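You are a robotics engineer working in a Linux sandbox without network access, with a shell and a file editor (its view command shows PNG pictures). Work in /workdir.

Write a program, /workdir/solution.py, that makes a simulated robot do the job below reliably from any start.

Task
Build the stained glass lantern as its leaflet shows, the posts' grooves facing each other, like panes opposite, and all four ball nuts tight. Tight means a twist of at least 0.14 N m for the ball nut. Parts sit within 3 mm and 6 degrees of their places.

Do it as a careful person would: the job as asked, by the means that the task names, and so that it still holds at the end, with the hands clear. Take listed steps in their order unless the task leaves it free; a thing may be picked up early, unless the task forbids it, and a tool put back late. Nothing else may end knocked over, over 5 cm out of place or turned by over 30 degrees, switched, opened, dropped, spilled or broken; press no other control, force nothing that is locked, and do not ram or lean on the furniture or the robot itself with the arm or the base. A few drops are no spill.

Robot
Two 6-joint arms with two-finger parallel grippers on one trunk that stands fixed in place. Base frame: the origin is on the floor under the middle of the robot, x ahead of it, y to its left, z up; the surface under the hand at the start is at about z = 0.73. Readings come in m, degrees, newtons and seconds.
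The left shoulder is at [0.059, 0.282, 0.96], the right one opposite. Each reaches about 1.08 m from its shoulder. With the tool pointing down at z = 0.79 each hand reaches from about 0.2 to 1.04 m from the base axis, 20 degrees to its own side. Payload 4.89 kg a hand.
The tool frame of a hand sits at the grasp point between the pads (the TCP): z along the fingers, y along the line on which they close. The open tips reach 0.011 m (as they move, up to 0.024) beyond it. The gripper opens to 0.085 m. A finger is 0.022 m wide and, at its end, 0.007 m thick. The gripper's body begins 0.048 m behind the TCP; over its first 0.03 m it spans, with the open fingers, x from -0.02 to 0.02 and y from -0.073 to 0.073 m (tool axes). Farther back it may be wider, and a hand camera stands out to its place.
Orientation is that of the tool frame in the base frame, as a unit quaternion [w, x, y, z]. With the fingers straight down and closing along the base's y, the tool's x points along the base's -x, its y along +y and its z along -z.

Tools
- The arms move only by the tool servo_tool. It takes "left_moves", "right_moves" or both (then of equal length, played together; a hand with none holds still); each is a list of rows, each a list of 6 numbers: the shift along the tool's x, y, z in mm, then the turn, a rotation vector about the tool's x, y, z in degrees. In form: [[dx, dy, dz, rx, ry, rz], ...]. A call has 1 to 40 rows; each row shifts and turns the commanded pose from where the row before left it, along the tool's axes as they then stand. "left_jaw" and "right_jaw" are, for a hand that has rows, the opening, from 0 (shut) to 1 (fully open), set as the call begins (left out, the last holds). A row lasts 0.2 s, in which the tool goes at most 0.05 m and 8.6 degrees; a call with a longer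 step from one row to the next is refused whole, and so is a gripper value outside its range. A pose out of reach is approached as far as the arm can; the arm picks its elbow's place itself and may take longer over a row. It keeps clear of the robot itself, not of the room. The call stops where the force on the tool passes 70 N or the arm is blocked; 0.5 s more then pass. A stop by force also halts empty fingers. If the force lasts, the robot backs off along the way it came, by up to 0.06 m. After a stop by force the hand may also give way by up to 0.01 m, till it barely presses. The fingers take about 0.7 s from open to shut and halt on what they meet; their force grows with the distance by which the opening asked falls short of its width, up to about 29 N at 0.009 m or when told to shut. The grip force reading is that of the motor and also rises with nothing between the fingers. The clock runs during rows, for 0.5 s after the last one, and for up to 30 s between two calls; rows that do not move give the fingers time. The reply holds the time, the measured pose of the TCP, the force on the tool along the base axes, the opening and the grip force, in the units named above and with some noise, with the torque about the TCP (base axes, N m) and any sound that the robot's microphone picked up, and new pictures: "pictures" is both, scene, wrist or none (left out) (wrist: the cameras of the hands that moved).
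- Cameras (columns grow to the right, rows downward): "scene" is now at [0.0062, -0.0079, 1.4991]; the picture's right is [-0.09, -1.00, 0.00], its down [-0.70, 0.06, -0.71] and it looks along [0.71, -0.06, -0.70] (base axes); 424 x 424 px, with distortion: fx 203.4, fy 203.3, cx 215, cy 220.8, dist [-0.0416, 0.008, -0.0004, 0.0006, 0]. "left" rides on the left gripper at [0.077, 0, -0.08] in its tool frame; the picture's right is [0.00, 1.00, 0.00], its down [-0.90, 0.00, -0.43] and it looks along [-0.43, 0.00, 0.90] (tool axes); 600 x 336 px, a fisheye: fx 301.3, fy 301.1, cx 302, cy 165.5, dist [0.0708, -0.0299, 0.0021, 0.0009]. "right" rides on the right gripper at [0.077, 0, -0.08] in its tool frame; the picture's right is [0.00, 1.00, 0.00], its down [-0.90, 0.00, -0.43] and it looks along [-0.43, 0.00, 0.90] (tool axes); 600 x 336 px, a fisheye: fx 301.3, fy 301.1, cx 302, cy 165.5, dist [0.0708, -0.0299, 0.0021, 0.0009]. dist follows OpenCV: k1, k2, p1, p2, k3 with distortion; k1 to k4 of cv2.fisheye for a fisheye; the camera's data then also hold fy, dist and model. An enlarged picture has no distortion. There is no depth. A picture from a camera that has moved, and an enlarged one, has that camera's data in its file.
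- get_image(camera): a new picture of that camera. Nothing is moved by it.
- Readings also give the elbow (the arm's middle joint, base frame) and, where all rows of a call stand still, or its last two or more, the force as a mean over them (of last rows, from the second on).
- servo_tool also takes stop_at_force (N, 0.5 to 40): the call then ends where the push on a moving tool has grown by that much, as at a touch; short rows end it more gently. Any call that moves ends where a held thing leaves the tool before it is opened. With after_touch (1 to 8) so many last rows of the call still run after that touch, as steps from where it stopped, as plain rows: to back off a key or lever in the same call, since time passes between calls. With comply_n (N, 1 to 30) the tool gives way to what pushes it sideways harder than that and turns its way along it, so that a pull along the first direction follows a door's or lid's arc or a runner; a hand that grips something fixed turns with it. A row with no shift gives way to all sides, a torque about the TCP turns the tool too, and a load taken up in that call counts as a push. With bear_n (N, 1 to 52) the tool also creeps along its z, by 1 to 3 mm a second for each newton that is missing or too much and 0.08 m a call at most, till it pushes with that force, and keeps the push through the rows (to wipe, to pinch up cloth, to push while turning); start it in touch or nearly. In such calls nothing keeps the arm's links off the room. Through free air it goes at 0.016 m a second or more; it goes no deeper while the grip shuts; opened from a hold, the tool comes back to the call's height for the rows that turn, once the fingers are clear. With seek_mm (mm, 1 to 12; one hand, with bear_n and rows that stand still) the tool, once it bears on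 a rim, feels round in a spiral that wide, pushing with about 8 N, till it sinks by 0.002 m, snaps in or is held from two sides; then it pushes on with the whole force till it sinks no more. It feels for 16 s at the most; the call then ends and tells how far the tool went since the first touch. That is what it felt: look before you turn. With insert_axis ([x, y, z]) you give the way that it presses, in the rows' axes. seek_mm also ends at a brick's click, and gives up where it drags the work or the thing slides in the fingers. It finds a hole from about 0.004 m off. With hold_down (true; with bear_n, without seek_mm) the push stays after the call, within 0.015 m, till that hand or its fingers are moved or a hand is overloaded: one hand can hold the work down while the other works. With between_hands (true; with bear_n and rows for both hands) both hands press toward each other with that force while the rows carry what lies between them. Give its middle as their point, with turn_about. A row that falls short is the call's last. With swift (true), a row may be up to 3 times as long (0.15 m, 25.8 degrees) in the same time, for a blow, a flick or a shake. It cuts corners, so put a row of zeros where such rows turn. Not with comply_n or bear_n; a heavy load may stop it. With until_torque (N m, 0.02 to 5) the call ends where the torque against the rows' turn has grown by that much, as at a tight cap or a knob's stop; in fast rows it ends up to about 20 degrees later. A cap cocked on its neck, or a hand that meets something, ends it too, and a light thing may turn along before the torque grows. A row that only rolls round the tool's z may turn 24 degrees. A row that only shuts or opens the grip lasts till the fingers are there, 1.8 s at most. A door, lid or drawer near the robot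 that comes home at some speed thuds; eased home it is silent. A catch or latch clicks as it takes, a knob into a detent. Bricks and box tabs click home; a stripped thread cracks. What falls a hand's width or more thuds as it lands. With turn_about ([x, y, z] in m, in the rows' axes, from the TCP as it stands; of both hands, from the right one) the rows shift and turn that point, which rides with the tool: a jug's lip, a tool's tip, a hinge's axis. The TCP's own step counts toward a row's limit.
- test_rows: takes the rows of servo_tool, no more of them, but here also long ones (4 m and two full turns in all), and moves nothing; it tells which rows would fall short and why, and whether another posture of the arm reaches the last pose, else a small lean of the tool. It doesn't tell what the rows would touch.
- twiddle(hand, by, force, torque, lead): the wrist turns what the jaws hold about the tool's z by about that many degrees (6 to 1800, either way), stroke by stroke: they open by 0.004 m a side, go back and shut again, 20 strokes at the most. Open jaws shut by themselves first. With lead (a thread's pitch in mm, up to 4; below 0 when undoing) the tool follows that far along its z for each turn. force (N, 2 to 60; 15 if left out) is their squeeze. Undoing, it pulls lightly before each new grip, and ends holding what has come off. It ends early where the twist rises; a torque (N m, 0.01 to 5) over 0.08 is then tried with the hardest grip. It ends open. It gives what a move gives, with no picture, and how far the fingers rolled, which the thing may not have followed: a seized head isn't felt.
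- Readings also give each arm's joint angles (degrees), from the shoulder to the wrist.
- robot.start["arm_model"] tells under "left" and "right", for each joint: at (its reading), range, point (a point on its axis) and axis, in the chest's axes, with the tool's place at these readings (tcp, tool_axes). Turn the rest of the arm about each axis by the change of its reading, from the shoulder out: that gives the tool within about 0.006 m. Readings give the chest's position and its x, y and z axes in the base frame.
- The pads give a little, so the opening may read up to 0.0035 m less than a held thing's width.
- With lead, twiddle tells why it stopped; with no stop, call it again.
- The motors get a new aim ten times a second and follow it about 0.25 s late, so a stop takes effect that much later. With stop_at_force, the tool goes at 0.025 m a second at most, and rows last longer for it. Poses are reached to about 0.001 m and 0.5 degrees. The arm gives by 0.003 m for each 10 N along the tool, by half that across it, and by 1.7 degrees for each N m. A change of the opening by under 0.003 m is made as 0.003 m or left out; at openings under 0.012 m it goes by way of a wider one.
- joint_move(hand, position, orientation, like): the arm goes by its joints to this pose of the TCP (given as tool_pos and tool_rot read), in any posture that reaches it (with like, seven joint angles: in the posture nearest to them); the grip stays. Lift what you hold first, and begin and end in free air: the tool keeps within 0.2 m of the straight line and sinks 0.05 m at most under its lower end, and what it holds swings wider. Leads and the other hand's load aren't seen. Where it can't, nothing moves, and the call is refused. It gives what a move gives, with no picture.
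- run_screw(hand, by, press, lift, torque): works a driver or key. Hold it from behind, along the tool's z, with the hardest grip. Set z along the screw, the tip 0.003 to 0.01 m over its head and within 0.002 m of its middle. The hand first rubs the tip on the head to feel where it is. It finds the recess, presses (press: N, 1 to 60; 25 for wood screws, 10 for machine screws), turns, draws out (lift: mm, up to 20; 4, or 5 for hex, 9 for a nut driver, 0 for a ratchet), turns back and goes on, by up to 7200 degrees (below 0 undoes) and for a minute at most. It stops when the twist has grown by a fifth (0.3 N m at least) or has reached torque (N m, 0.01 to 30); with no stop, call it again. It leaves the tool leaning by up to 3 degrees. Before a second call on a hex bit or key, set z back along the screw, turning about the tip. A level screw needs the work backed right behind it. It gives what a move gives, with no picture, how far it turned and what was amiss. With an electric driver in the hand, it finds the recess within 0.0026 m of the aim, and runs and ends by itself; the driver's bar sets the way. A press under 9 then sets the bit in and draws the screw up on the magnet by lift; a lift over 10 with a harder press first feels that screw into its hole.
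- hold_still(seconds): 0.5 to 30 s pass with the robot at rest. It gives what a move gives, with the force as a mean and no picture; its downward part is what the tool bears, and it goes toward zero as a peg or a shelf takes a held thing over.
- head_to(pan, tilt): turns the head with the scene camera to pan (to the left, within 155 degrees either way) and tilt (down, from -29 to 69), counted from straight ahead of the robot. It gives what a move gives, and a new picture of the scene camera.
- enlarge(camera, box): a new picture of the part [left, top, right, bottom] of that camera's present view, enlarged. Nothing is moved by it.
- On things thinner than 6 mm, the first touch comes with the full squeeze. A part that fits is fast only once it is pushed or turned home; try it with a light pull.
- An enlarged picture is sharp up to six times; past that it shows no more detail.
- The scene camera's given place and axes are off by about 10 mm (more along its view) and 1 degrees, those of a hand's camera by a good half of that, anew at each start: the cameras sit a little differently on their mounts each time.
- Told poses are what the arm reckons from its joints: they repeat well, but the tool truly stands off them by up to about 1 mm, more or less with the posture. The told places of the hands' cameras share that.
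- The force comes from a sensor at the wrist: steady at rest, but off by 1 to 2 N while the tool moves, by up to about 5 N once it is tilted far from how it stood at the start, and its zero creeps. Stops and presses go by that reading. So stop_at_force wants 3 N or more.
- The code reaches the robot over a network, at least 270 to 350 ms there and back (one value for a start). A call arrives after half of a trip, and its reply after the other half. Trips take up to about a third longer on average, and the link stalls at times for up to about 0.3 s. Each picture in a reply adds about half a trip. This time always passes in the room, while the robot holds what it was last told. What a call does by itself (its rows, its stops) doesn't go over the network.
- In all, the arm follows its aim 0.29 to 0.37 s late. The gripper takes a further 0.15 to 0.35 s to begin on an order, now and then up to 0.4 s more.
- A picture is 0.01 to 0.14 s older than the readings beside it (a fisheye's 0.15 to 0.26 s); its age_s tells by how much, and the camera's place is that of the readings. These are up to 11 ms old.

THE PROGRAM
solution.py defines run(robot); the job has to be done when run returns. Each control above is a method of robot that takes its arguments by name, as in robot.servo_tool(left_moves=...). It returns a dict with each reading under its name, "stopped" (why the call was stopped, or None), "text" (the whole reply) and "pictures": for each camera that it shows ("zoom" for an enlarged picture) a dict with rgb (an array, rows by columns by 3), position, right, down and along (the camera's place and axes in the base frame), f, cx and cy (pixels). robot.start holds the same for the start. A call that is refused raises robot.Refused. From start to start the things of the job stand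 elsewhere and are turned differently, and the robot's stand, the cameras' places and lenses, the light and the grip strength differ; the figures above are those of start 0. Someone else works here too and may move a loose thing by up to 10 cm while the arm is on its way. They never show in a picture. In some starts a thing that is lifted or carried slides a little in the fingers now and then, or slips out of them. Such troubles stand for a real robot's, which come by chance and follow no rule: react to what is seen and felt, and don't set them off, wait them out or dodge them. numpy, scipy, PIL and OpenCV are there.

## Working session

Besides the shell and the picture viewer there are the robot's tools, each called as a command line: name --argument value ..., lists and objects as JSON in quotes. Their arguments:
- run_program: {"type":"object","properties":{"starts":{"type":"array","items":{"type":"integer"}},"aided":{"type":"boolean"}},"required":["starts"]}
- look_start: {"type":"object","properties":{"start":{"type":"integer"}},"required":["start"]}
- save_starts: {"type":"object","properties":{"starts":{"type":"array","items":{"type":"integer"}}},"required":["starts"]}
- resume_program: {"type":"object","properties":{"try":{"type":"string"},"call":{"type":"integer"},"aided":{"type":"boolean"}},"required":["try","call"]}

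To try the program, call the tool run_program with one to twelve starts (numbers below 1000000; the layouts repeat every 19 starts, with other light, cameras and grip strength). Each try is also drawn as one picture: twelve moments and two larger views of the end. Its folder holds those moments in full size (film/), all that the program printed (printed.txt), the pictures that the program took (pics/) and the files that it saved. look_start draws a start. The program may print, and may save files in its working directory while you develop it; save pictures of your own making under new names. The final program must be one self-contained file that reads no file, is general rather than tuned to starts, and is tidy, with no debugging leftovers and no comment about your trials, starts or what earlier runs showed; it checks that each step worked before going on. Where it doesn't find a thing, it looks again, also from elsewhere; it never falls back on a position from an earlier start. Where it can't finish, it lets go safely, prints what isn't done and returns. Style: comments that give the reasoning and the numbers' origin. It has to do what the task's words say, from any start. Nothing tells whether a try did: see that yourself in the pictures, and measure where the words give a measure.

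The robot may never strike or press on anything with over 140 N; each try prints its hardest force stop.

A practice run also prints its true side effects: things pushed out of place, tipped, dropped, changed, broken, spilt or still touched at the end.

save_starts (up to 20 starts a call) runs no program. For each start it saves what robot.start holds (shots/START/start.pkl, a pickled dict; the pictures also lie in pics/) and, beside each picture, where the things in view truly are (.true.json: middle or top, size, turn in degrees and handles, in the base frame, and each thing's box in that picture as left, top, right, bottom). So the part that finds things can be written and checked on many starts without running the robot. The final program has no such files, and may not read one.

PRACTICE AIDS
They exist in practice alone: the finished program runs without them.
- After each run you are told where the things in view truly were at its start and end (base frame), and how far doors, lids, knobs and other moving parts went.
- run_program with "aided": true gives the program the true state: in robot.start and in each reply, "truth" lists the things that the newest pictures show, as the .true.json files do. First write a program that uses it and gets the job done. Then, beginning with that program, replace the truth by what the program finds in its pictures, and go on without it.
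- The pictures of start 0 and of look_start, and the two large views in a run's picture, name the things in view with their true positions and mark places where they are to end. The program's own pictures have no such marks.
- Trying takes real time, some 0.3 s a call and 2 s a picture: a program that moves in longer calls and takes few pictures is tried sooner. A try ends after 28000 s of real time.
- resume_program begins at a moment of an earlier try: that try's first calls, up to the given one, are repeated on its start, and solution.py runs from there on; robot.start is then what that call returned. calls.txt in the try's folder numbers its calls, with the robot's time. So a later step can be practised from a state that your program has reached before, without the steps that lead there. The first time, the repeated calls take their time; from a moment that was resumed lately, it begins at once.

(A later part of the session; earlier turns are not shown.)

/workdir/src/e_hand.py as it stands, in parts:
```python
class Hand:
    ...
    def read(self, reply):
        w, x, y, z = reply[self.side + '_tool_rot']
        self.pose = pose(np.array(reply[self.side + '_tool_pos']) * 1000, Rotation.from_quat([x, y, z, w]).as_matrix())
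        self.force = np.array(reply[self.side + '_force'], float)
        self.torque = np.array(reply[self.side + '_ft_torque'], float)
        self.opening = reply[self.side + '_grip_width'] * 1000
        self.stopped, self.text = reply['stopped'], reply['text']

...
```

```bash
cd /workdir; cat src/i_handling.py
```

```text
# ---------------------------------------------------------------- taking parts and setting them down

TOUCH = 4.0             # N: a push that the wrist sensor tells from its own 1 to 2 N of error
EMPTY = np.zeros((0, 4))


class Handler(Bench):

    def fingers_room(self, hand, part, T, grasp):
        """The gap round a hand that shuts on a part at the tool pose T, or opens and leaves it.
        It is taken a little way back, as the finger tips are meant to come close to what lies under them."""
        gaps = [hand.clearance(T @ shift(z=-min(grasp.spare, 4)), grasp.width, (part.name,), EMPTY)]
        for back in (min(grasp.spare, 4), 20, 45):
            if gaps[-1] > 0:
                gaps.append(hand.clearance(T @ shift(z=-back), part.kind.wide(grasp.width), (part.name,), EMPTY))
        return min(gaps)

    def choose_grasp(self, hand, part, grasps):
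        """The best of these grasps, or None. Room of up to 4 mm counts most, then a short way."""
        scored = []
        for grasp in grasps:
            T, wide = part.pose @ grasp.pose, part.kind.wide(grasp.width)
            gap = self.fingers_room(hand, part, T, grasp)
            if gap > 1.5 and hand.clearance(shift(z=40) @ T, grasp.width, (part.name,)) > 1.5:
                beside = hand.clearance(T, wide, (part.name, 'table', 'tray', 'rack'))
                tried = sum(norm(at(T) - at(M)) < 12 and abs(T[:3, 1] @ M[:3, 1]) > 0.992 for M in part.missed)
                scored.append((grasp.cost + 12 * tried - 2 * min(gap, 4) - 0.3 * min(beside, 12) + hand.effort(T) / 25,
                               len(scored), grasp))
        for _, _, grasp in sorted(scored)[:8]:
            if hand.route(part.pose @ grasp.pose @ shift(z=-45), part.kind.wide(grasp.width)):
                return grasp
        return None

    def close_on(self, hand, part, grasp):
        """Goes to a part, sees that it is still there, and shuts the fingers on it."""
        wide = part.kind.wide(grasp.width)
        hand.travel(part.pose @ grasp.pose @ shift(z=-45), wide, 3)
        picture = hand.picture_of(part.outline(margin=6))
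        T, quality = follow(part, picture, part.pose, (1, 1, 0.3, 0.3, 0.3, 0.7), others=self.around(part))
        if quality < 0.4:
            raise Trouble(f'the {part.name} is no longer where it was')
        goal = T @ grasp.pose
        hand.line(goal @ shift(z=-24), 10, rest=2, stop_at_force=8)
        if not hand.stopped:
            hand.settle(goal @ shift(z=-24), (0, 0, 20), 0.4, 5)
            hand.line(hand.pose @ shift(z=(inv(hand.pose) @ goal)[2, 3]), 1.5, rest=2, stop_at_force=TOUCH)
        short = (inv(hand.pose) @ goal)[2, 3]
        log(' short', '%.1f' % short, grasp[1:], hand.stopped is not None)
        part.missed.append(goal)
        if hand.stopped and short > grasp.spare:
            hand.line(hand.pose @ shift(z=short - 45), 10)
            raise Trouble(f'the fingers met something at the {part.name}')
        if hand.stopped or short > 0.8:
            hand.line(hand.pose @ shift(z=-0.7 if hand.stopped else short - 0.3), rest=1)
        hand.rest(opening=0)
        # The pads give, so the opening reads up to 3.5 mm short.
        if not -4.5 < hand.opening - grasp.width < 2.5:
            hand.rest(opening=wide)
            hand.line(hand.pose @ shift(z=-45), 15)
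            raise Trouble(f'the fingers missed the {part.name}')
        miss = at(inv(hand.pose) @ goal)
        part.held = part.taken = shift(miss[0], 0, miss[2]) @ inv(grasp.pose)
        part.width, part.missed = grasp.width, []

    def centre(self, hand, part):
        """Takes a standing nut again a quarter turn on. Each pinch pushes it onto the fingers' midline,
        so after two its place between them is known better than from any picture."""
        first, wide = hand.pose, part.kind.wide(part.width)
        for turn in (90, -90):
            if all(hand.clearance(first @ shift(z=-2) @ spin(Z, turn * k), wide, (part.name,)) > 0.5 for k in np.linspace(0, 1, 7)):
                hand.rest(opening=wide)
                hand.line(first @ spin(Z, turn), turn=8.5, rest=2)
                hand.rest(opening=0)
                drift = at(inv(hand.pose) @ first)
                part.held = part.taken = pose((drift[0], 0, drift[2] + part.held[2, 3]), part.held)
                return

    def take(self, hand, part, grasp):
        self.close_on(hand, part, grasp)
        if part.type == 'nut' and tilt_of(hand.pose @ part.held) < 2 and tilt_of(hand.pose) > 178:
            self.centre(hand, part)
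        self.room.remove(part.name)
        hand.carry(part)
        hand.move((0, 0, 40), 5, rest=2)
        hand.get_clear()
        self.check_held(hand, part)

    def check_held(self, hand, part):
        """Measures how the part sits in the fingers now. A poor picture changes nothing."""
        if hand.opening < max(part.width - 5.5, 2):
            raise Lost('the fingers are empty')
        seen = [(part.held, 0)]
        for side in (12, -24, 0):
            hand.carry()
            held, quality = measure_held(part, hand.picture_of(part.outline(hand.pose @ part.held, 6)))
            hand.carry(part)
            # What lies behind a pane can feign its ends, so a slide counts once it shows before a second background.
            alike = [q for other, q in seen if part.width != PANE_T or norm(at(held) - at(other)) < 2.5]
            if alike:
                part.held = held if max(quality, *alike) > 0.35 else part.held
                return hand.carry(part)
            seen.append((held, quality + 0.3 * (abs(held[0, 3] - part.held[0, 3]) < 3)))        # straight down is the likely way
            hand.move(side * hand.pose[:3, 1] + 8 * Z, rest=3)

    def let_go(self, hand, part):
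        part.pose, part.held = hand.pose @ part.held, None
        hand.carry()
        hand.rest(opening=part.kind.wide(part.width))

    def free_spots(self, hand, radius):
        """Places on the bare table that both hands reach with ease; roomy ones near this hand first."""
        view = self.overview
        bare = cv2.medianBlur((view.layer('bare', 0)[0] > 0.5).astype(np.uint8), 7)
        room = cv2.distanceTransform(bare, cv2.DIST_L2, 5)[::12, ::12].ravel() * view.step
        spots = np.c_[view.grid[::12, ::12].reshape(-1, 2), np.full(len(room), hand.table)]
        room = np.minimum(room + 15, self.room.gaps(np.c_[spots + 8 * Z, np.zeros(len(room))], ('table',))) - radius
        open_air = self.room.gaps(np.c_[spots + 200 * Z, np.zeros(len(room))], ('table',))
        reach = np.array([np.linalg.norm((spots - h.arm.foot)[:, :2], axis=1) for h in (hand, hand.other)])
        cost = (np.linalg.norm(spots - at(hand.pose), axis=1) / 10 - np.minimum(room, 60) - np.minimum(open_air, 250) / 2
                + np.maximum(reach[1] - 740, 0) / 4)
        apart = np.min([np.linalg.norm((spots - at(h.parking))[:, :2], axis=1) for h in (hand, hand.other)], axis=0)
        cost += np.maximum(280 - apart, 0)
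        fair = [k for k in np.argsort(cost) if room[k] > 25 and 340 < reach[0, k] < 740][::3]
        for k in fair:          # near a wall, an elbow may keep a hand from standing upright
            cramped = [max(h.clearance(hand_pose(spots[k] + 40 * Z, yaw), 20, (), EMPTY) for yaw in (0, 180)) < 8 for h in (hand, hand.other)]
            cost[k] += np.dot(cramped, (500, 40))
        return spots[sorted(fair, key=cost.item)[:20]]

    def set_down(self, hand, part):
        """Sets the held part on a free place of the table, upright if the grasp lets it.
        If there is none, it goes back to where it was taken; a pane that is held by its top, into its slot."""
        hand.get_clear()
        grasp = part.grasp()
        for tilt, landing in landings(part.kind, grasp):
            landing = shift(*-apply(landing, part.kind.middle) * [1, 1, 0]) @ landing
            for spot in self.free_spots(hand, np.linalg.norm(part.outline(landing)[:, :2], axis=1).max()):
                poses = [flat(spot, yaw) @ landing @ grasp.pose for yaw in range(0, 360, 20)]
                poses = [T for T in poses if self.fingers_room(hand, part, T, grasp) > 3
                         and hand.clearance(shift(z=25) @ T) > 15 and hand.arm.allowed(hand.arm.joints(T), 8)]
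                for T in sorted(poses, key=hand.effort)[:3]:
                    if hand.route(shift(z=25) @ T):
                        self.lower(hand, part, T)
                        return self.note_landing(hand, part, tilt)
        home = part.slot if by_its_top(grasp) else part.pose
        self.lower(hand, part, home @ grasp.pose)
        self.lay(part, home)

    def lower(self, hand, part, T):
        """Takes the held part to the tool pose T, the last millimetres by feel, and lets go."""
        hand.travel(shift(z=25) @ T)
        for aside in (1.5, -3, 4.5, -6, 7.5, -9) * (part.width == PANE_T):      # a pane feels for the gap between its rails
            if not hand.move((0, 0, T[2, 3] + 7 - hand.pose[2, 3]), 0.7, stop_at_force=3):
                break
            hand.move(4 * Z)
            hand.move(aside * T[:3, 1], rest=2)
        if not hand.move((0, 0, T[2, 3] + 5 - hand.pose[2, 3]), 3, stop_at_force=TOUCH):
            hand.move((0, 0, -8), 0.5, stop_at_force=3)
        self.let_go(hand, part)
        hand.line(hand.pose @ shift(z=-70 if part.width == PANE_T else -45), 10)

    def note_landing(self, hand, part, tilt):
        """Notes how a part comes to rest that was let go at this tilt."""
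        if tilt <= part.kind.rocks:
            part.pose = pose((*apply(part.pose, part.kind.middle)[:2], hand.table), levelled(part.pose, part.kind, Z))
        elif part.type == 'pane':
            T = levelled(part.pose, part.kind, Y * np.sign(part.pose[2, 1]))
            part.pose = shift(z=hand.table - lowest(T, part.kind.balls)) @ T
        part.astray = True
        self.lay(part, part.pose)

    def bring_out(self, hand, part):
        """Takes a part in any way that it can be taken and sets it down in the open; says whether it could."""
        for _ in range(1 + (part.type == 'post' and tilt_of(part.pose) > 45)):
            grasps = []
            for grasp in leaning_grasps(part):
                tilt, T = next(landings(part.kind, grasp), (None, None))
                if tilt is not None:
                    cost = tilt / 7 + 15 * (tilt > part.kind.rocks) + max(135 - tilt_of(T @ grasp.pose), 0) / 10
                    grasps.append(grasp._replace(cost=grasp.cost + cost))
            grasp = self.choose_grasp(hand, part, grasps)
            if grasp:
                self.take(hand, part, grasp)
                self.set_down(hand, part)
                return True
            if part.type == 'post':         # its two ends are alike
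                part.pose = overturned(part.pose, part.kind)
        return False

    def meeting_pose(self, giver, pane):
        """A pose in the air in which the giver can hold out a pane and the other hand has most room to take it."""
        taker, grasp, options = giver.other, pane.grasp(), []
        for place in ((460, 0, 1000), (560, 0, 1020)):
            for T in (pose(place, rot(Z * yaw) @ rot(X * tilt)) for yaw in range(0, 360, 30) for tilt in (-45, -25, 25, 45)):
                if giver.clearance(T @ grasp.pose) > 20:
                    giver.stand_by(T @ grasp.pose)
                    room = max(min(taker.clearance(T @ g.pose @ shift(z=-back)) for back in (0, 45)) for g in pane.kind.grasps)
                    own_side = (T @ grasp.pose)[1, 2] * giver.arm.sign       # so that it can leave again
                    options += [(tilt_of(T) / 5 - min(room, 70) - 20 * min(own_side, 0.5), len(options), T)] * int(room > 5)
        for _, _, T in sorted(options):
            if giver.route(T @ grasp.pose):
                return T
        raise Trouble(f'the hands have no place to pass the {pane.name} on')

    def giving_grasps(self, pane):
        """Grasps by a pane's edges that keep the gripper below its middle and the camera below its top."""
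        return [g._replace(cost=g.cost + abs(g.pose[2, 3] - PANE_H / 2) / 10) for g in leaning_grasps(pane)
                if g.width == PANE_W and (apply(g.pose, [(0, 0, 0), -100 * Z, at(MOUNT)])[:, 2] < (60, 60, PANE_H)).all()]

    def hand_over(self, giver, pane):
        """Picks a lying pane up by its edges, and has the other hand take it by its faces; says whether it could."""
        taker = giver.other
        grasp = self.choose_grasp(self.use(giver), pane, self.giving_grasps(pane))
        if grasp is None:
            return False
        self.take(giver, pane, grasp)
        giver.travel(self.meeting_pose(giver, pane) @ pane.grasp().pose, rest=3)
        self.check_held(giver, pane)
        giver.stand_by()
        home, pane.pose = pane.pose, giver.pose @ pane.held
        try:
            grasp = self.choose_grasp(taker, pane, pane.kind.grasps)
            if grasp is None:
                raise Trouble(f'the {taker.side} hand cannot get at the {pane.name}')
            self.close_on(taker, pane, grasp)
        except Trouble:
            pane.pose = home
            taker.park()
            raise
        pane.pose, self.active = pane.slot, taker
        giver.carry()
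        giver.rest(opening=85)
        giver.line(giver.pose @ shift(z=-60), 10)
        giver.stand_by()
        taker.stand_by()
        giver.park()
        self.check_held(taker, pane)
        return True

    def shoving_poses(self, part, way):
        """(cost, tool pose) from which the shut finger tips can move a part this way. A small part is pushed from
        behind. A pane is too thin for that, so they bear on its face and drag it."""
        middle, body = apply(part.pose, part.kind.middle), apply(part.pose, part.kind.shape.vertices)
        for lean, yaw in product((0 * Y, -20 * Y, -35 * Y, -25 * X, 25 * X), range(0, 360, 90)):
            T = pose((0, 0, 0), rot(lean)) @ hand_pose((0, 0, 0), heading(way) + yaw) @ shift(z=-tip_z(0))
            balls = moved_balls(T, hand_balls(0))
            low = balls[:, 2] - balls[:, 3]
            if part.type == 'pane':
                for x, z in product((0, -20, 20), (0, -30, 30)):
                    spot = apply(part.pose, (x, 0, PANE_H / 2 + z))
                    yield norm(lean) / 4 + np.hypot(x, z) / 5, shift(*spot + Z * (8 - low.min())) @ T
            else:
                for tips in (body[:, 2].min() + 2, middle[2] + 2, body[:, 2].max() - 4):
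                    front = (balls[:, :3] @ way + balls[:, 3])[low - low.min() < body[:, 2].max() - tips].max()
                    behind = middle - way * (((middle - body) @ way).max() + front + 3)
                    yield norm(lean) / 4 + abs(tips - middle[2]), shift(*behind[:2], tips - low.min()) @ T

    def shove(self, hand, part):
        """Moves a low part that the fingers cannot get round to where there is more room beside it and over it;
        says whether it could."""
        balls, options = moved_balls(shift(z=2) @ part.pose, part.kind.balls * [1, 1, 1, 0.7]), []
        fallen = balls * [1, 1, 0, 1] + [0, 0, balls[:, 2].min(), 0]        # once it is off what it leans on
        above = np.r_[apply(part.pose, part.kind.middle) + 150 * Z, 0][None]

        def gap(body, way):
            return self.room.gaps(body + np.r_[way, 0], ('table', part.name)).min()
        for way in (rot(Z * angle) @ X for angle in range(0, 360, 15)):
            ends = []
            for far in range(9, 100 if part.type == 'pane' else 55, 9):
                if gap(balls, way * far) < min(gap(balls, 0 * way), 3) - 1:
                    break
                ends += [(min(2 * gap(fallen, way * far), 40) + min(gap(above, way * far), 120) / 3 + far / 10, far)]
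            for cost, T in self.shoving_poses(part, way) if ends else ():
                if hand.clearance(T, 0, (part.name,)) > 1.5:
                    options += [(cost + hand.effort(T) / 10 - room, T, way, far) for room, far in ends]
        for _, start, way, far in sorted(options, key=lambda option: option[0]):
            if (all(hand.clearance(shift(*way * far * k + up * Z) @ start, 0, (part.name,)) > 1.5
                    for k, up in ((1, 0), (0.75, 0), (0.5, 0), (0.25, 0), (1, 30))) and hand.route(shift(z=30) @ start)):
                hand.travel(shift(z=30) @ start, 0, 4)
                if hand.line(start, 3, stop_at_force=TOUCH):
                    hand.move(2 * Z)
                elif part.type != 'pane':
                    hand.move(far * way, 4, rest=1, stop_at_force=2 * TOUCH)
                elif hand.move(-14 * Z, 0.5, stop_at_force=3):
                    hand.move(far * way, 2.5, bear_n=TOUCH)
                log(' shoved', way, far, F(hand))
                self.lay(part, shift(*way * max((at(hand.pose) - at(start)) @ way, 0)) @ part.pose)
                part.astray = True
                hand.move(30 * Z - 3 * way)
                return True
        return False
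```

```bash
cd /workdir; cat src/j_job.py src/k_run.py
```

```text
# ---------------------------------------------------------------- building the lantern

TIGHT = 0.2             # N m: the 0.14 that the task asks for, and a margin for the sensor
SITE = 66 + 110         # half the base's width, and a hand's


def turns(seat, step):
    return [seat @ spin(Z, yaw) for yaw in range(0, 360, step)]


def corner(k, z):
    """The k-th rod, turned so that +x and +y point to its two neighbours."""
    return spin(Z, 90 * k) @ shift(-ROD_AT, -ROD_AT, z)


# For each kind: its seats in the frame of the base; how far over its seat it meets what guides it; and the
# step by which to feel for the mouth of those guides, which is about the play that it has in them.
Fitting = namedtuple('Fitting', 'seats entry feel')
FITTINGS = {
    'dish': Fitting(turns(shift(z=PLATE), 15), RING, 0.6),
    'light': Fitting(turns(shift(z=PLATE + 2.2), 15), 9.1, 1.0),
    'post': Fitting([corner(k, PLATE) for k in range(4)], ROD_TOP - PLATE, 1.5),
    'pane': Fitting([T for k in range(4) for T in turns(spin(Z, 90 * k) @ shift(0, -ROD_AT, PLATE), 180)], POST_H, 0.9),
    'frame': Fitting(turns(shift(z=FRAME_Z), 90), ROD_TOP - FRAME_Z, 1.0),
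    'nut': Fitting([T for k in range(4) for T in turns(corner(k, NUT_Z), 20)], ROD_TOP - NUT_Z, 0.9),
    'roof': Fitting(turns(shift(z=NUT_Z - ROOF_PLUG), 90), ROOF_PLUG, 1.0),
}


def release_height(part):
    """How far over its seat a part is let go: the dish's rim keeps the fingers from following the light all the way."""
    return 2.5 if part.type == 'light' else 0


def hover(part, seat):
    """The height over its seat at which a part is clear of the rods and nuts."""
    return (NUT_Z + 25 if part.type == 'roof' else ROD_TOP) - seat[2, 3] + 14


class Builder(Handler):

    def seats(self, part):
        """The seats that are still free for a part. A pane goes opposite its like, and beside the others."""
        built = [p for p in self.parts if p.type == part.type and p.seat is not None]
        seats = [T for T in FITTINGS[part.type].seats if all(norm(at(T) - at(p.seat)) > 20 for p in built)]
        if part.type == 'pane' and built:
            # Tulip panes are mostly yellow and red, diamond panes white and blue.
            warmth = {pane: np.nanmean(pane.colours[..., 1]) for pane in self.panes}
            divide = (min(warmth.values()) + max(warmth.values())) / 2
            like = (warmth[part] > divide) == (warmth[built[0]] > divide)
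            seats = [T for T in seats if (abs(T[:3, 0] @ built[0].seat[:3, 0]) > 0.5) == like]
        return seats

    def seat_room(self, hand, part, seat, grasp):
        """The gap round the hand on the way from over the rods down to a seat."""
        T = self.base.pose @ seat @ grasp.pose
        gap = hand.clearance(shift(z=hover(part, seat)) @ T, grasp.width, (part.name,), EMPTY)
        return gap if gap < 0 else min(gap, self.fingers_room(hand, part, shift(z=release_height(part)) @ T, grasp))

    def fits(self, hand, part, grasp):
        return any(self.seat_room(hand, part, seat, grasp) > 1.5 for seat in self.seats(part))

    def choose_seat(self, hand, part):
        grasp = part.grasp()
        scored = []
        for seat in self.seats(part):
            gap, T = self.seat_room(hand, part, seat, grasp), self.base.pose @ seat @ grasp.pose
            if gap > 0.5:
                beside = hand.clearance(shift(z=15) @ T, part.kind.wide(part.width), (), EMPTY)
                scored.append((hand.effort(T) / 25 - min(gap, 4) - 0.3 * min(beside, 14), len(scored), seat))
        if not scored:
            raise Trouble(f'the {part.name} cannot be brought to its place as it is held')
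        return min(scored)[2]

    def fetch(self, hand, part):
        """Gets a part into the hand in a way that lets it be built in; from an awkward place by way of a free one."""
        for _ in range(5):
            far = [0 if part.pose is None else norm((at(part.pose) - h.arm.foot)[:2]) for h in (hand, hand.other)]
            if far[0] > max(far[1], 880):
                self.fetch_for(hand, part)
            self.locate(self.use(hand), part)
            grasps = part.kind.grasps if tilt_of(part.pose) < 45 else []
            grasp = self.choose_grasp(hand, part, [g for g in grasps if self.fits(hand, part, g)])
            if grasp:
                return self.take(hand, part, grasp)
            if part.type == 'pane' and not grasps:
                if self.hand_over(hand.other, part):
                    return
                self.clear_round(shift(*apply(part.pose, part.kind.middle)), 120, [self.roof, *self.nuts])
            if not self.bring_out(self.use(hand), part) and not self.shove(hand, part):
                self.fetch_for(hand, part)
        raise Trouble(f'the {part.name} does not come to lie well')

    def fetch_for(self, hand, part):
        """Has the other hand bring a part to where this one can take it."""
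        self.locate(self.use(hand.other), part)
        if not self.bring_out(hand.other, part) and not self.shove(hand.other, part):
            raise Trouble(f'neither hand can get at the {part.name}')

    def see_lantern(self, hand):
        """Measures the lantern from where the hand is; says whether it is about where it was."""
        picture = hand.picture_of(self.base.outline(), 1.15)
        T, quality = fit_pose([picture], self.lantern(), self.base.pose, (2, 2, 1, 0.15, 0.15, 1), (24, 12, 6, 3),
                              others=self.around(self.base))
        if quality > 0.5:
            self.lay(self.base, T)
        return quality > 0.5

    def over(self, part, seat, height):
        """The tool pose that puts the held part at a height over its seat."""
        return self.base.pose @ shift(z=height) @ seat @ inv(part.held)

    def height(self, hand, part, seat):
        return (inv(self.base.pose @ seat) @ hand.pose @ part.held)[2, 3]

    def line_up(self, hand, part):
        """Brings the held part over a free seat, and returns that."""
        for _ in range(3):
            seat = self.choose_seat(hand, part)
            hand.travel(self.over(part, seat, hover(part, seat)), rest=3)
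            if self.see_lantern(hand):
                return seat
            self.locate(hand, self.base)
        raise Trouble('the lantern is not where it was seen')

    def aim(self, hand, part, seat):
        """Lowers the held part to just over the mouth of its guides. Part and lantern are measured
        from the same pose of the hand, so what the arm and the camera's mount are off by cancels out."""
        self.check_held(hand, part)
        loose = part.type == 'nut' and (abs(part.held[0, 3]) > 4.5 or part.held[2, 3] > tip_z(part.width) + 8.5)
        if loose or self.seat_room(hand, part, seat, part.grasp()) < 0:
            raise Trouble(f'the {part.name} has slid too far in the fingers')
        poses = between(hand.pose, self.over(part, seat, hover(part, seat)), 10, 4)
        if hand.play(poses + between(poses[-1], self.over(part, seat, FITTINGS[part.type].entry + 7), 8, 4)):
            raise Trouble(f'the {part.name} met something over the lantern')
        hand.rest()
        if part.width != PANE_T:        # so near its groove, a pane's end does not stand out
            self.check_held(hand, part)
        self.see_lantern(hand)

    def withdraw(self, hand, part, seat):
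        """Draws the part straight up out of its guides, with less force than would lift the lantern."""
        way = hover(part, seat) - self.height(hand, part, seat)
        hand.move(self.base.pose[:3, 2] * max(way, 0), 4, rest=2, stop_at_force=8)

    def sink(self, hand, part, seat, height, step, force=TOUCH):
        """Lowers the part to a height over its seat; says whether it got there without a push.
        The tool strays by half a degree, so every 20 mm the part's foot is set back on its line and its lean
        is taken out. The line yields to a push from the side by what the arm gives, 0.15 mm a newton."""
        up, line, calm = self.base.pose[:3, 2], at(hand.pose @ part.held), hand.force
        for _ in range(10):
            way, foot = self.height(hand, part, seat) - height, at(hand.pose @ part.held)
            if way < 0.7:
                break
            push = (hand.force - calm) * [1, 1, 0]
            line = line + 0.15 * push * (norm(push) > 1.2)
            aside = np.cross(up, np.cross(line + 0.15 * push - foot, up))
            lean = rotvec(self.over(part, seat, 0) @ inv(hand.pose))
            goal = pose(foot + 0.7 * aside - min(way, 20) * up, rot(0.7 * lean * (norm(lean) > 0.25))) @ shift(*-foot) @ hand.pose
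            if hand.line(goal, step, rest=1, stop_at_force=force) or norm(hand.force - calm) > force + 1:
                return False
        return True

    def probe(self, hand, part, seat, n, top, bottom):
        """The n-th try at the mouth of the guides, on widening rings round the place that the pictures gave.
        The arm stops a third of a second late, so it is slow wherever the part may meet an edge."""
        aside = shift(*rot(Z * 137.5 * n) @ X * FITTINGS[part.type].feel * ((n > 0) + (n > 6)))
        hand.settle(aside @ self.over(part, seat, top), at(part.held), 0.25)
        return self.sink(hand, part, seat, bottom, 0.5)

    def enter(self, hand, part, seat):
        """Feels the part into its guides: it is in when it gets well below their rim."""
        entry = FITTINGS[part.type].entry
        end, rim = release_height(part), entry - 1
        for n in range(19):
            free = self.probe(hand, part, seat, n, max(rim, entry) + 2.5, max(entry - 6, end or -3))
            height = self.height(hand, part, seat)
            if free or height < rim - np.clip(entry / 3 - 0.2, 0.7, 3) - (n > 0):
                return
            rim = max(rim, height)
            hand.move((0, 0, max(rim, entry) + 2 - height), 2, rest=1)
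            if n % 3 == 2:          # the bumps may have turned it in the fingers
                self.withdraw(hand, part, seat)
                self.aim(hand, part, seat)
        raise Trouble(f'the {part.name} does not go in')

    def touch_rod(self, hand, part, seat):
        """Sets a nut's underside on the rod's end, beside its mouth. The pictures leave open how far off the nut is
        along their line of sight. The height of this touch tells that, and with it where the nut is sideways."""
        entry = FITTINGS['nut'].entry
        hand.move(hand.pose[:3, 1] * 5.5, rest=1)
        if self.sink(hand, part, seat, entry - 6, 0.5):
            raise Trouble(f'the {part.name} does not meet the rod')
        sight = at(part.held) - at(hand.mount)
        log(' touch', '%.2f' % (self.height(hand, part, seat) - entry), at(part.held))
        part.held = shift(*sight / sight[2] * (self.height(hand, part, seat) - entry)) @ part.held
        hand.move((0, 0, 2.5), 2, rest=2)

    def start_nut(self, hand, part, seat):
        """Sets a nut on its rod. It stops 4 mm in, where its thread begins; on the rod's chamfer, 2 mm in at the most."""
        for first in (1, 5, 9, 13):
            self.touch_rod(hand, part, seat)
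            rim, calm = FITTINGS['nut'].entry, hand.force
            for n in (0, *range(first, first + 4)):
                if self.probe(hand, part, seat, n, rim + 2.5, 1):
                    break
                depth = rim - self.height(hand, part, seat)
                if depth > 2.8:
                    return
                rim -= min(depth, 0)
                hand.move((0, 0, max(depth, 0) + 2), 2, rest=3)
                if hand.force[2] < calm[2] - 1.5:       # it pulls, so the thread has caught it after all
                    hand.move((0, 0, -max(depth, 0) - 2), 2)
                    return
            self.withdraw(hand, part, seat)
            self.aim(hand, part, seat)
        raise Trouble(f'the {part.name} does not go onto its rod')

    def push_home(self, hand, part, seat):
        """Pushes harder where the part binds, but first gives way to the side: 6 N up there tip the lantern."""
        end, calm = release_height(part), hand.force
        for force in (6, 6, 9, 13, 17):
            if self.sink(hand, part, seat, end + 5, 2.5, force):
                self.sink(hand, part, seat, end or -4, 0.5)
            if self.height(hand, part, seat) < end + 3:
                return
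            if norm((hand.force - calm)[:2]) > 2:
                hand.move((hand.force - calm) * [0.15, 0.15, 0] + Z, rest=3)
            if norm((hand.force - calm)[:2]) > 4:
                break
        # A long part that has slid unseen is home that much sooner; the pictures will tell.
        if self.height(hand, part, seat) > {'pane': 22, 'post': 8}.get(part.type, 0):
            raise Trouble(f'the {part.name} sticks on its way down')

    def screw_down(self, hand, part):
        """Turns a nut till the wrist feels it tight, and says whether it does. The thread is an M6, with a lead of 1 mm."""
        part.pose, part.held = hand.pose @ part.held, None
        hand.carry()
        for _ in range(5):
            hand.read(self.robot.twiddle(hand=hand.side, by=1080, force=15, torque=TIGHT, lead=1.0))
            log(' twiddle', '%.1f %d' % (hand.pose[2, 3], hand.arm.joints(hand.pose)[5]), [l for l in hand.text.split('\n') if not l.startswith(('left_', 'right_', 'chest', 'head', 'time'))])
            if 'torque asked for' in (hand.stopped or ''):
                return True
            if hand.opening < 5:
                break
        return False

    def sits(self, hand, part, seat):
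        """Whether the pictures show the part in this seat: first from where the hand is, then from two sides."""
        for attempt in range(3):
            if attempt:
                hand.look(apply(self.base.pose @ seat, part.kind.middle), 260, hand.yaw() + 90, 12, hand.opening)
            if not self.see_lantern(hand):
                continue
            T = self.base.pose @ seat
            picture, others = hand.picture_of(part.outline(T, 8)), self.lantern().placed(self.base.pose)
            found, quality = follow(part, picture, T, (0.7, 0.7, 1.5, 1, 1, 1.5), others=others)
            if part.type == 'post':         # the rod can feign the end of a groove, which is worth up to 2
                evidence = groove_turns([picture], found, others)
                log(' grooves', evidence)
                quality *= evidence.max() - evidence[0] < 2
            log(' sits', part.name, 'q %.2f' % quality, at(inv(T) @ found), rotvec(inv(T) @ found))
            if quality > 0.5 and norm((at(found) - at(T)) * [1, 1, 0.6]) < 3 and tilt_of(inv(T) @ found) < 4:
                return True
        return False

    def insert(self, hand, part):
        """Puts the held part into a seat, and lets go."""
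        seat, home = self.line_up(hand, part), True
        try:
            self.aim(hand, part, seat)
            (self.start_nut if part.type == 'nut' else self.enter)(hand, part, seat)
            if FITTINGS[part.type].entry > 10:
                self.push_home(hand, part, seat)
        except Lost:                # it may well have fallen into its seat
            if part.type == 'nut':
                raise
        except Trouble:
            self.withdraw(hand, part, seat)
            raise
        if part.type == 'nut':
            home = self.screw_down(hand, part)
            hand.rest(opening=part.kind.wide(part.width))
        else:
            self.let_go(hand, part)
        hand.move((0, 0, 45), 8, rest=2)
        if not home or not self.sits(hand, part, seat):
            self.lay(part, self.base.pose @ seat)
            raise Trouble(f'the {part.name} is not in its seat')
        part.seat = seat
        self.lay(part, self.base.pose @ seat)

    def empty_hand(self):
        """Sets down whatever is still held."""
        hand = self.active
        for part in [p for p in self.parts if p.held is not None]:
            try:
                if hand.opening > max(part.width - 5.5, 2):
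                    return self.set_down(hand, part)
            except Lost:
                pass
            home = part.pose
            self.let_go(hand, part)
            hand.move((0, 0, 45))
            part.astray = part.lost = True
            if norm((at(part.pose) - at(home))[:2]) < 20:       # it may have dropped straight back
                self.lay(part, home)
                part.lost = False

    def leave(self):
        """Takes the hand away. What it could not set down anywhere, it lets go of just over the table."""
        hand = self.active
        for part in [p for p in self.parts if p.held is not None]:
            hand.move((0, 0, hand.table - lowest(hand.pose, hand.load)), 5, stop_at_force=TOUCH)
            self.let_go(hand, part)
            hand.move((0, 0, 60))
        hand.park()

    def attempt(self, part, again):
        """One try at building a part in. A pane is hard to set down, so it gets a second try in the same grip."""
        if again and part.held is not None and part.width == PANE_T and self.active.opening > 2:
            return self.insert(self.active, part)
        self.empty_hand()
        for pane in self.panes if part.type == 'pane' else ():
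            if pane.colours is None:
                self.locate(self.use(self.left), pane)
        hands = (self.left, self.right) if part.type in ('post', 'pane') else (self.right, self.left)
        for hand in hands:
            if any(self.fits(hand, part, grasp) for grasp in part.kind.grasps):
                self.fetch(hand, part)
                return self.insert(hand, part)
        raise Trouble(f'neither hand has room at the place of the {part.name}')

    def build_in(self, parts):
        """Builds in like parts. One that has failed twice waits for the others, which may be in its way."""
        failures = {part: 0 for part in parts}
        while failures:
            part = min(failures, key=lambda p: failures[p] // 2)
            if failures[part] == 7:
                raise Trouble(f'the {part.name} could not be built in')
            try:
                log('#####', part.name)
                self.attempt(part, failures[part] % 2)
                del failures[part]
                save_state(self, part.name)
            except (Trouble, ValueError) as trouble:        # the latter where a fit has nothing to go on
                print(f'{part.name}: {trouble}')
                log('TROUBLE', part.name, trouble, pp(self.active.pose))
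                failures[part] += 1

    def post_twists(self, hand):
        """Measures the posts from above: (how far it is turned on its rod, post) for each one that shows well."""
        hand.look(apply(self.base.pose, Z * FRAME_Z), 230, hand.yaw(), 0, 85)
        if not self.see_lantern(hand):
            raise Trouble('the lantern is not where it was seen')
        picture, rods = hand.picture_of(self.base.outline(), 1.0), BASE.placed(self.base.pose)
        for post in self.posts:
            seat = self.base.pose @ post.seat
            T, quality = fit_pose([picture], POST_TOP, seat, (0.5, 0.5, 0.5, 0.2, 0.2, 3), (8, 6, 4, 3), others=rods, spacing=3)
            log(' twist', post.name, '%.1f q %.2f' % (yaw_of(inv(seat) @ T), quality))
            if quality > 0.6:
                self.lay(post, T)
                yield yaw_of(inv(seat) @ T), post

    def square_posts(self):
        """A post has 7 degrees of play on its rod, and a pane that goes in a little to one side turns it.
        One that is over 3.5 degrees off is pinched across two corners, outside the panes, and turned back."""
        across = 20 * np.sqrt(2)
        grasps = [Grasp(hand_pose((-3.5, -3.5, POST_H - 10 + tip_z(across)), yaw), across) for yaw in (45, -135)]
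        for _ in range(6):
            twist, post = max(self.post_twists(self.active), key=lambda t: abs(t[0]), default=(0, None))
            if abs(twist) < 3.5:
                return
            for hand in (self.active, self.active.other):
                grasp = self.choose_grasp(self.use(hand), post, grasps)
                if grasp:
                    break
            else:
                raise Trouble(f'neither hand can get at the {post.name}')
            self.close_on(hand, post, grasp)
            hand.line(post.pose @ spin(Z, -twist) @ inv(post.pose) @ hand.pose, turn=2, rest=2)
            self.let_go(hand, post)
            hand.move((0, 0, 45), 8)

    # ---- the base

    def in_reach(self, T):
        """Whether the lantern can be built with its base at T: the left hand, on whose side the panes stand, reaches
        all their seats, one hand or the other each rod, and a hand's camera can swing round each nut."""
        def reaches(hand, part, seat):
            return any(hand.arm.allowed(hand.arm.joints(T @ shift(z=hover(part, seat)) @ seat @ grasp.pose), 6)
                       for grasp in part.kind.grasps)
        swing = np.array([(*apply(corner(k, NUT_Z + 117) @ spin(Z, yaw), 85 * X), 25) for k in range(4) for yaw in range(0, 360, 30)])
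        return (all(reaches(self.left, self.panes[0], seat) for seat in FITTINGS['pane'].seats)
                and all(any(reaches(h, self.posts[0], seat) for h in (self.left, self.right)) for seat in FITTINGS['post'].seats)
                and self.room.gaps(moved_balls(T, swing)).min() > 5)

    def clear_round(self, middle, reach, parts):
        """Sets those of these parts in the open that lie loose within a square round a place."""
        for part in parts:
            if part.pose is not None and part.seat is None and np.abs(apply(inv(middle), at(part.pose))[:2]).max() < reach:
                try:
                    self.locate(self.use(self.right), part)
                    self.bring_out(self.right, part)
                except Trouble as trouble:
                    print(f'{part.name}: {trouble}')
                    self.empty_hand()

    def slide_base(self):
        """Slides the base toward the robot: as little as will do, on a free way."""
        base = self.base
        hand = self.use(min((self.left, self.right), key=lambda h: norm(at(base.pose) - h.arm.foot)))
        self.locate(hand, base)

        def gap(way):
            return self.room.gaps(moved_balls(shift(*way) @ base.pose, base.kind.balls), ('table', base.name)).min()
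        ways = [rot(Z * angle) @ X * -far for far in range(10, 150, 5) for angle in sorted(range(-70, 71, 10), key=abs)]
        way = next((w for w in ways if self.in_reach(shift(*w - 8 * unit(w)) @ base.pose)
                    and all(gap(w * k) > min(gap(w * 0) - 1, 15) for k in (0.25, 0.5, 0.75, 1))), None)
        if way is None:
            nearer = [p for p in (self.dish, self.light, self.roof, *self.nuts) if p.pose is not None and p.pose[0, 3] < base.pose[0, 3]]
            return self.clear_round(base.pose, SITE, nearer)
        # Drawn by the rod that leads, it does not swing round.
        grasp = self.choose_grasp(hand, base, [g._replace(cost=-(base.pose[:3, :3] @ at(g.pose)) @ unit(way) / 5)
                                               for g in base.kind.grasps])
        if grasp is None:
            raise Trouble('the hand cannot get at a rod')
        self.close_on(hand, base, grasp)
        hand.move(way, 3, rest=2, stop_at_force=20)
        log(' slid', way, F(hand))
        self.let_go(hand, base)
        self.lay(base, base.pose)
        hand.move((0, 0, 60), 8)
        self.locate(hand, base)

    def make_ready(self):
        """Brings the base within reach, and the nuts away from it: once the lantern stands, it hides them and bars the hand."""
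        self.clear_round(self.base.pose, SITE, self.nuts)
        for _ in range(5):
            if self.in_reach(self.base.pose):
                return
            try:
                self.slide_base()
            except Trouble as trouble:
                print(f'base: {trouble}')
        if not self.in_reach(self.base.pose):
            raise Trouble('the base cannot be brought within reach')


def run(robot):
    builder = Builder(robot)
    try:
        builder.survey()
        builder.make_ready()
        # The leaflet's order.
        for parts in ([builder.dish], [builder.light], builder.posts, builder.panes, [builder.frame], builder.nuts, [builder.roof]):
            builder.build_in(parts)
            if parts is builder.panes:
                try:
                    builder.square_posts()
                except Trouble as trouble:
                    print(f'posts: {trouble}')
    except Exception as trouble:        # whatever has ended the work, the hands still let go and leave
        print(f'Stopped: {trouble}.')
    for step in (builder.empty_hand, builder.leave):
        try:
            step()
        except (Trouble, robot.Refused) as trouble:
            print(f'While leaving: {trouble}.')
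    missing = [part.name for part in builder.parts[1:] if part.seat is None]
    print('Not built in: ' + ', '.join(missing) + '.' if missing else 'The lantern is built, and all four nuts are tight.')
```

```bash
cd /workdir; cat dev/ed.py; cp -r src /tmp/src_before_tidy
cat > dev/final.sh <<'EOF'
#!/bin/bash
# final build: src without the log lines
cd /workdir; cat src/[a-y]_*.py | grep -vE '^\s*(log|save_state)\(' > "${1:-solution.py}"
EOF
chmod +x dev/final.sh; dev/final.sh /tmp/final0.py
python -m pyflakes /tmp/final0.py 2>&1 | head; 
cat > dev/unused.py <<'EOF'
import ast, sys, re, collections
src = open(sys.argv[1]).read(); tree = ast.parse(src)
loads = collections.Counter(); stores = collections.Counter(); aload = collections.Counter(); astore = collections.Counter()
for n in ast.walk(tree):
    if isinstance(n, ast.Name): (loads if isinstance(n.ctx, ast.Load) else stores)[n.id] += 1
    if isinstance(n, ast.Attribute): (aload if isinstance(n.ctx, ast.Load) else astore)[n.attr] += 1
    if isinstance(n, (ast.FunctionDef, ast.ClassDef)): stores[n.name] += 1
    if isinstance(n, ast.alias): stores[n.asname or n.name] += 1
print('unused names', [k for k in stores if not loads[k] and not aload[k]])
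print('unused attrs', [k for k in astore if not aload[k]])
import builtins
args = {a.arg for n in ast.walk(tree) if isinstance(n, ast.arguments) for a in n.args + n.kwonlyargs + [x for x in (n.vararg, n.kwarg) if x]}
print('undefined', [k for k in loads if not stores[k] and k not in args and not hasattr(builtins, k)])
for f in ast.walk(tree):
    if isinstance(f, ast.FunctionDef):
        L = {n.id for n in ast.walk(f) if isinstance(n, ast.Name) and isinstance(n.ctx, ast.Load)}
        S = {n.id for n in ast.walk(f) if isinstance(n, ast.Name) and isinstance(n.ctx, ast.Store)} | {a.arg for a in f.args.args}
        if S - L - {'_', 'self'}: print('unused in', f.name, S - L - {'_', 'self'})
print('no docstring:', [f.name for f in ast.walk(tree) if isinstance(f, (ast.FunctionDef, ast.ClassDef)) and not ast.get_docstring(f) and f.end_lineno - f.lineno > 8])
print('long lines', collections.Counter((len(l) // 5) * 5 for l in src.split('\n') if len(l) > 120))
EOF
python dev/unused.py /tmp/final0.py; grep -n "start\b\|trial\|earlier\|practice\|debug" /tmp/final0.py | grep '#\|"""'
```

```text
def edit(name, *pairs):
    import glob
    p = glob.glob(f'/workdir/src/{name}_*.py')[0]; s = open(p).read()
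    for old, new in zip(pairs[::2], pairs[1::2]):
        if isinstance(old, tuple):
            a = s.index(old[0]); b = s.index(old[1], a + 1) if old[1] else len(s); s = s[:a] + new + s[b:]
        else:
            assert s.count(old) == 1, (s.count(old), old); s = s.replace(old, new)
    open(p, 'w').write(s)
python3.13: No module named pyflakes
unused names ['run', '__init__', '__add__', '_']
unused attrs ['torque', 'text']
undefined ['trouble']
unused in measure_small {'heights'}
no docstring: ['Part', 'Handler', 'Builder', 'run', '__init__', 'travel', 'picture', '__init__', '__init__', 'survey', 'note_room', 'note_rack', 'choose_seat']
long lines Counter({120: 27, 125: 24, 130: 20, 140: 4, 135: 2})
222:# The told mount of a hand camera, in the tool frame. The true one is found at each start.
460:    """Evenly spaced poses after start, up to goal."""
```

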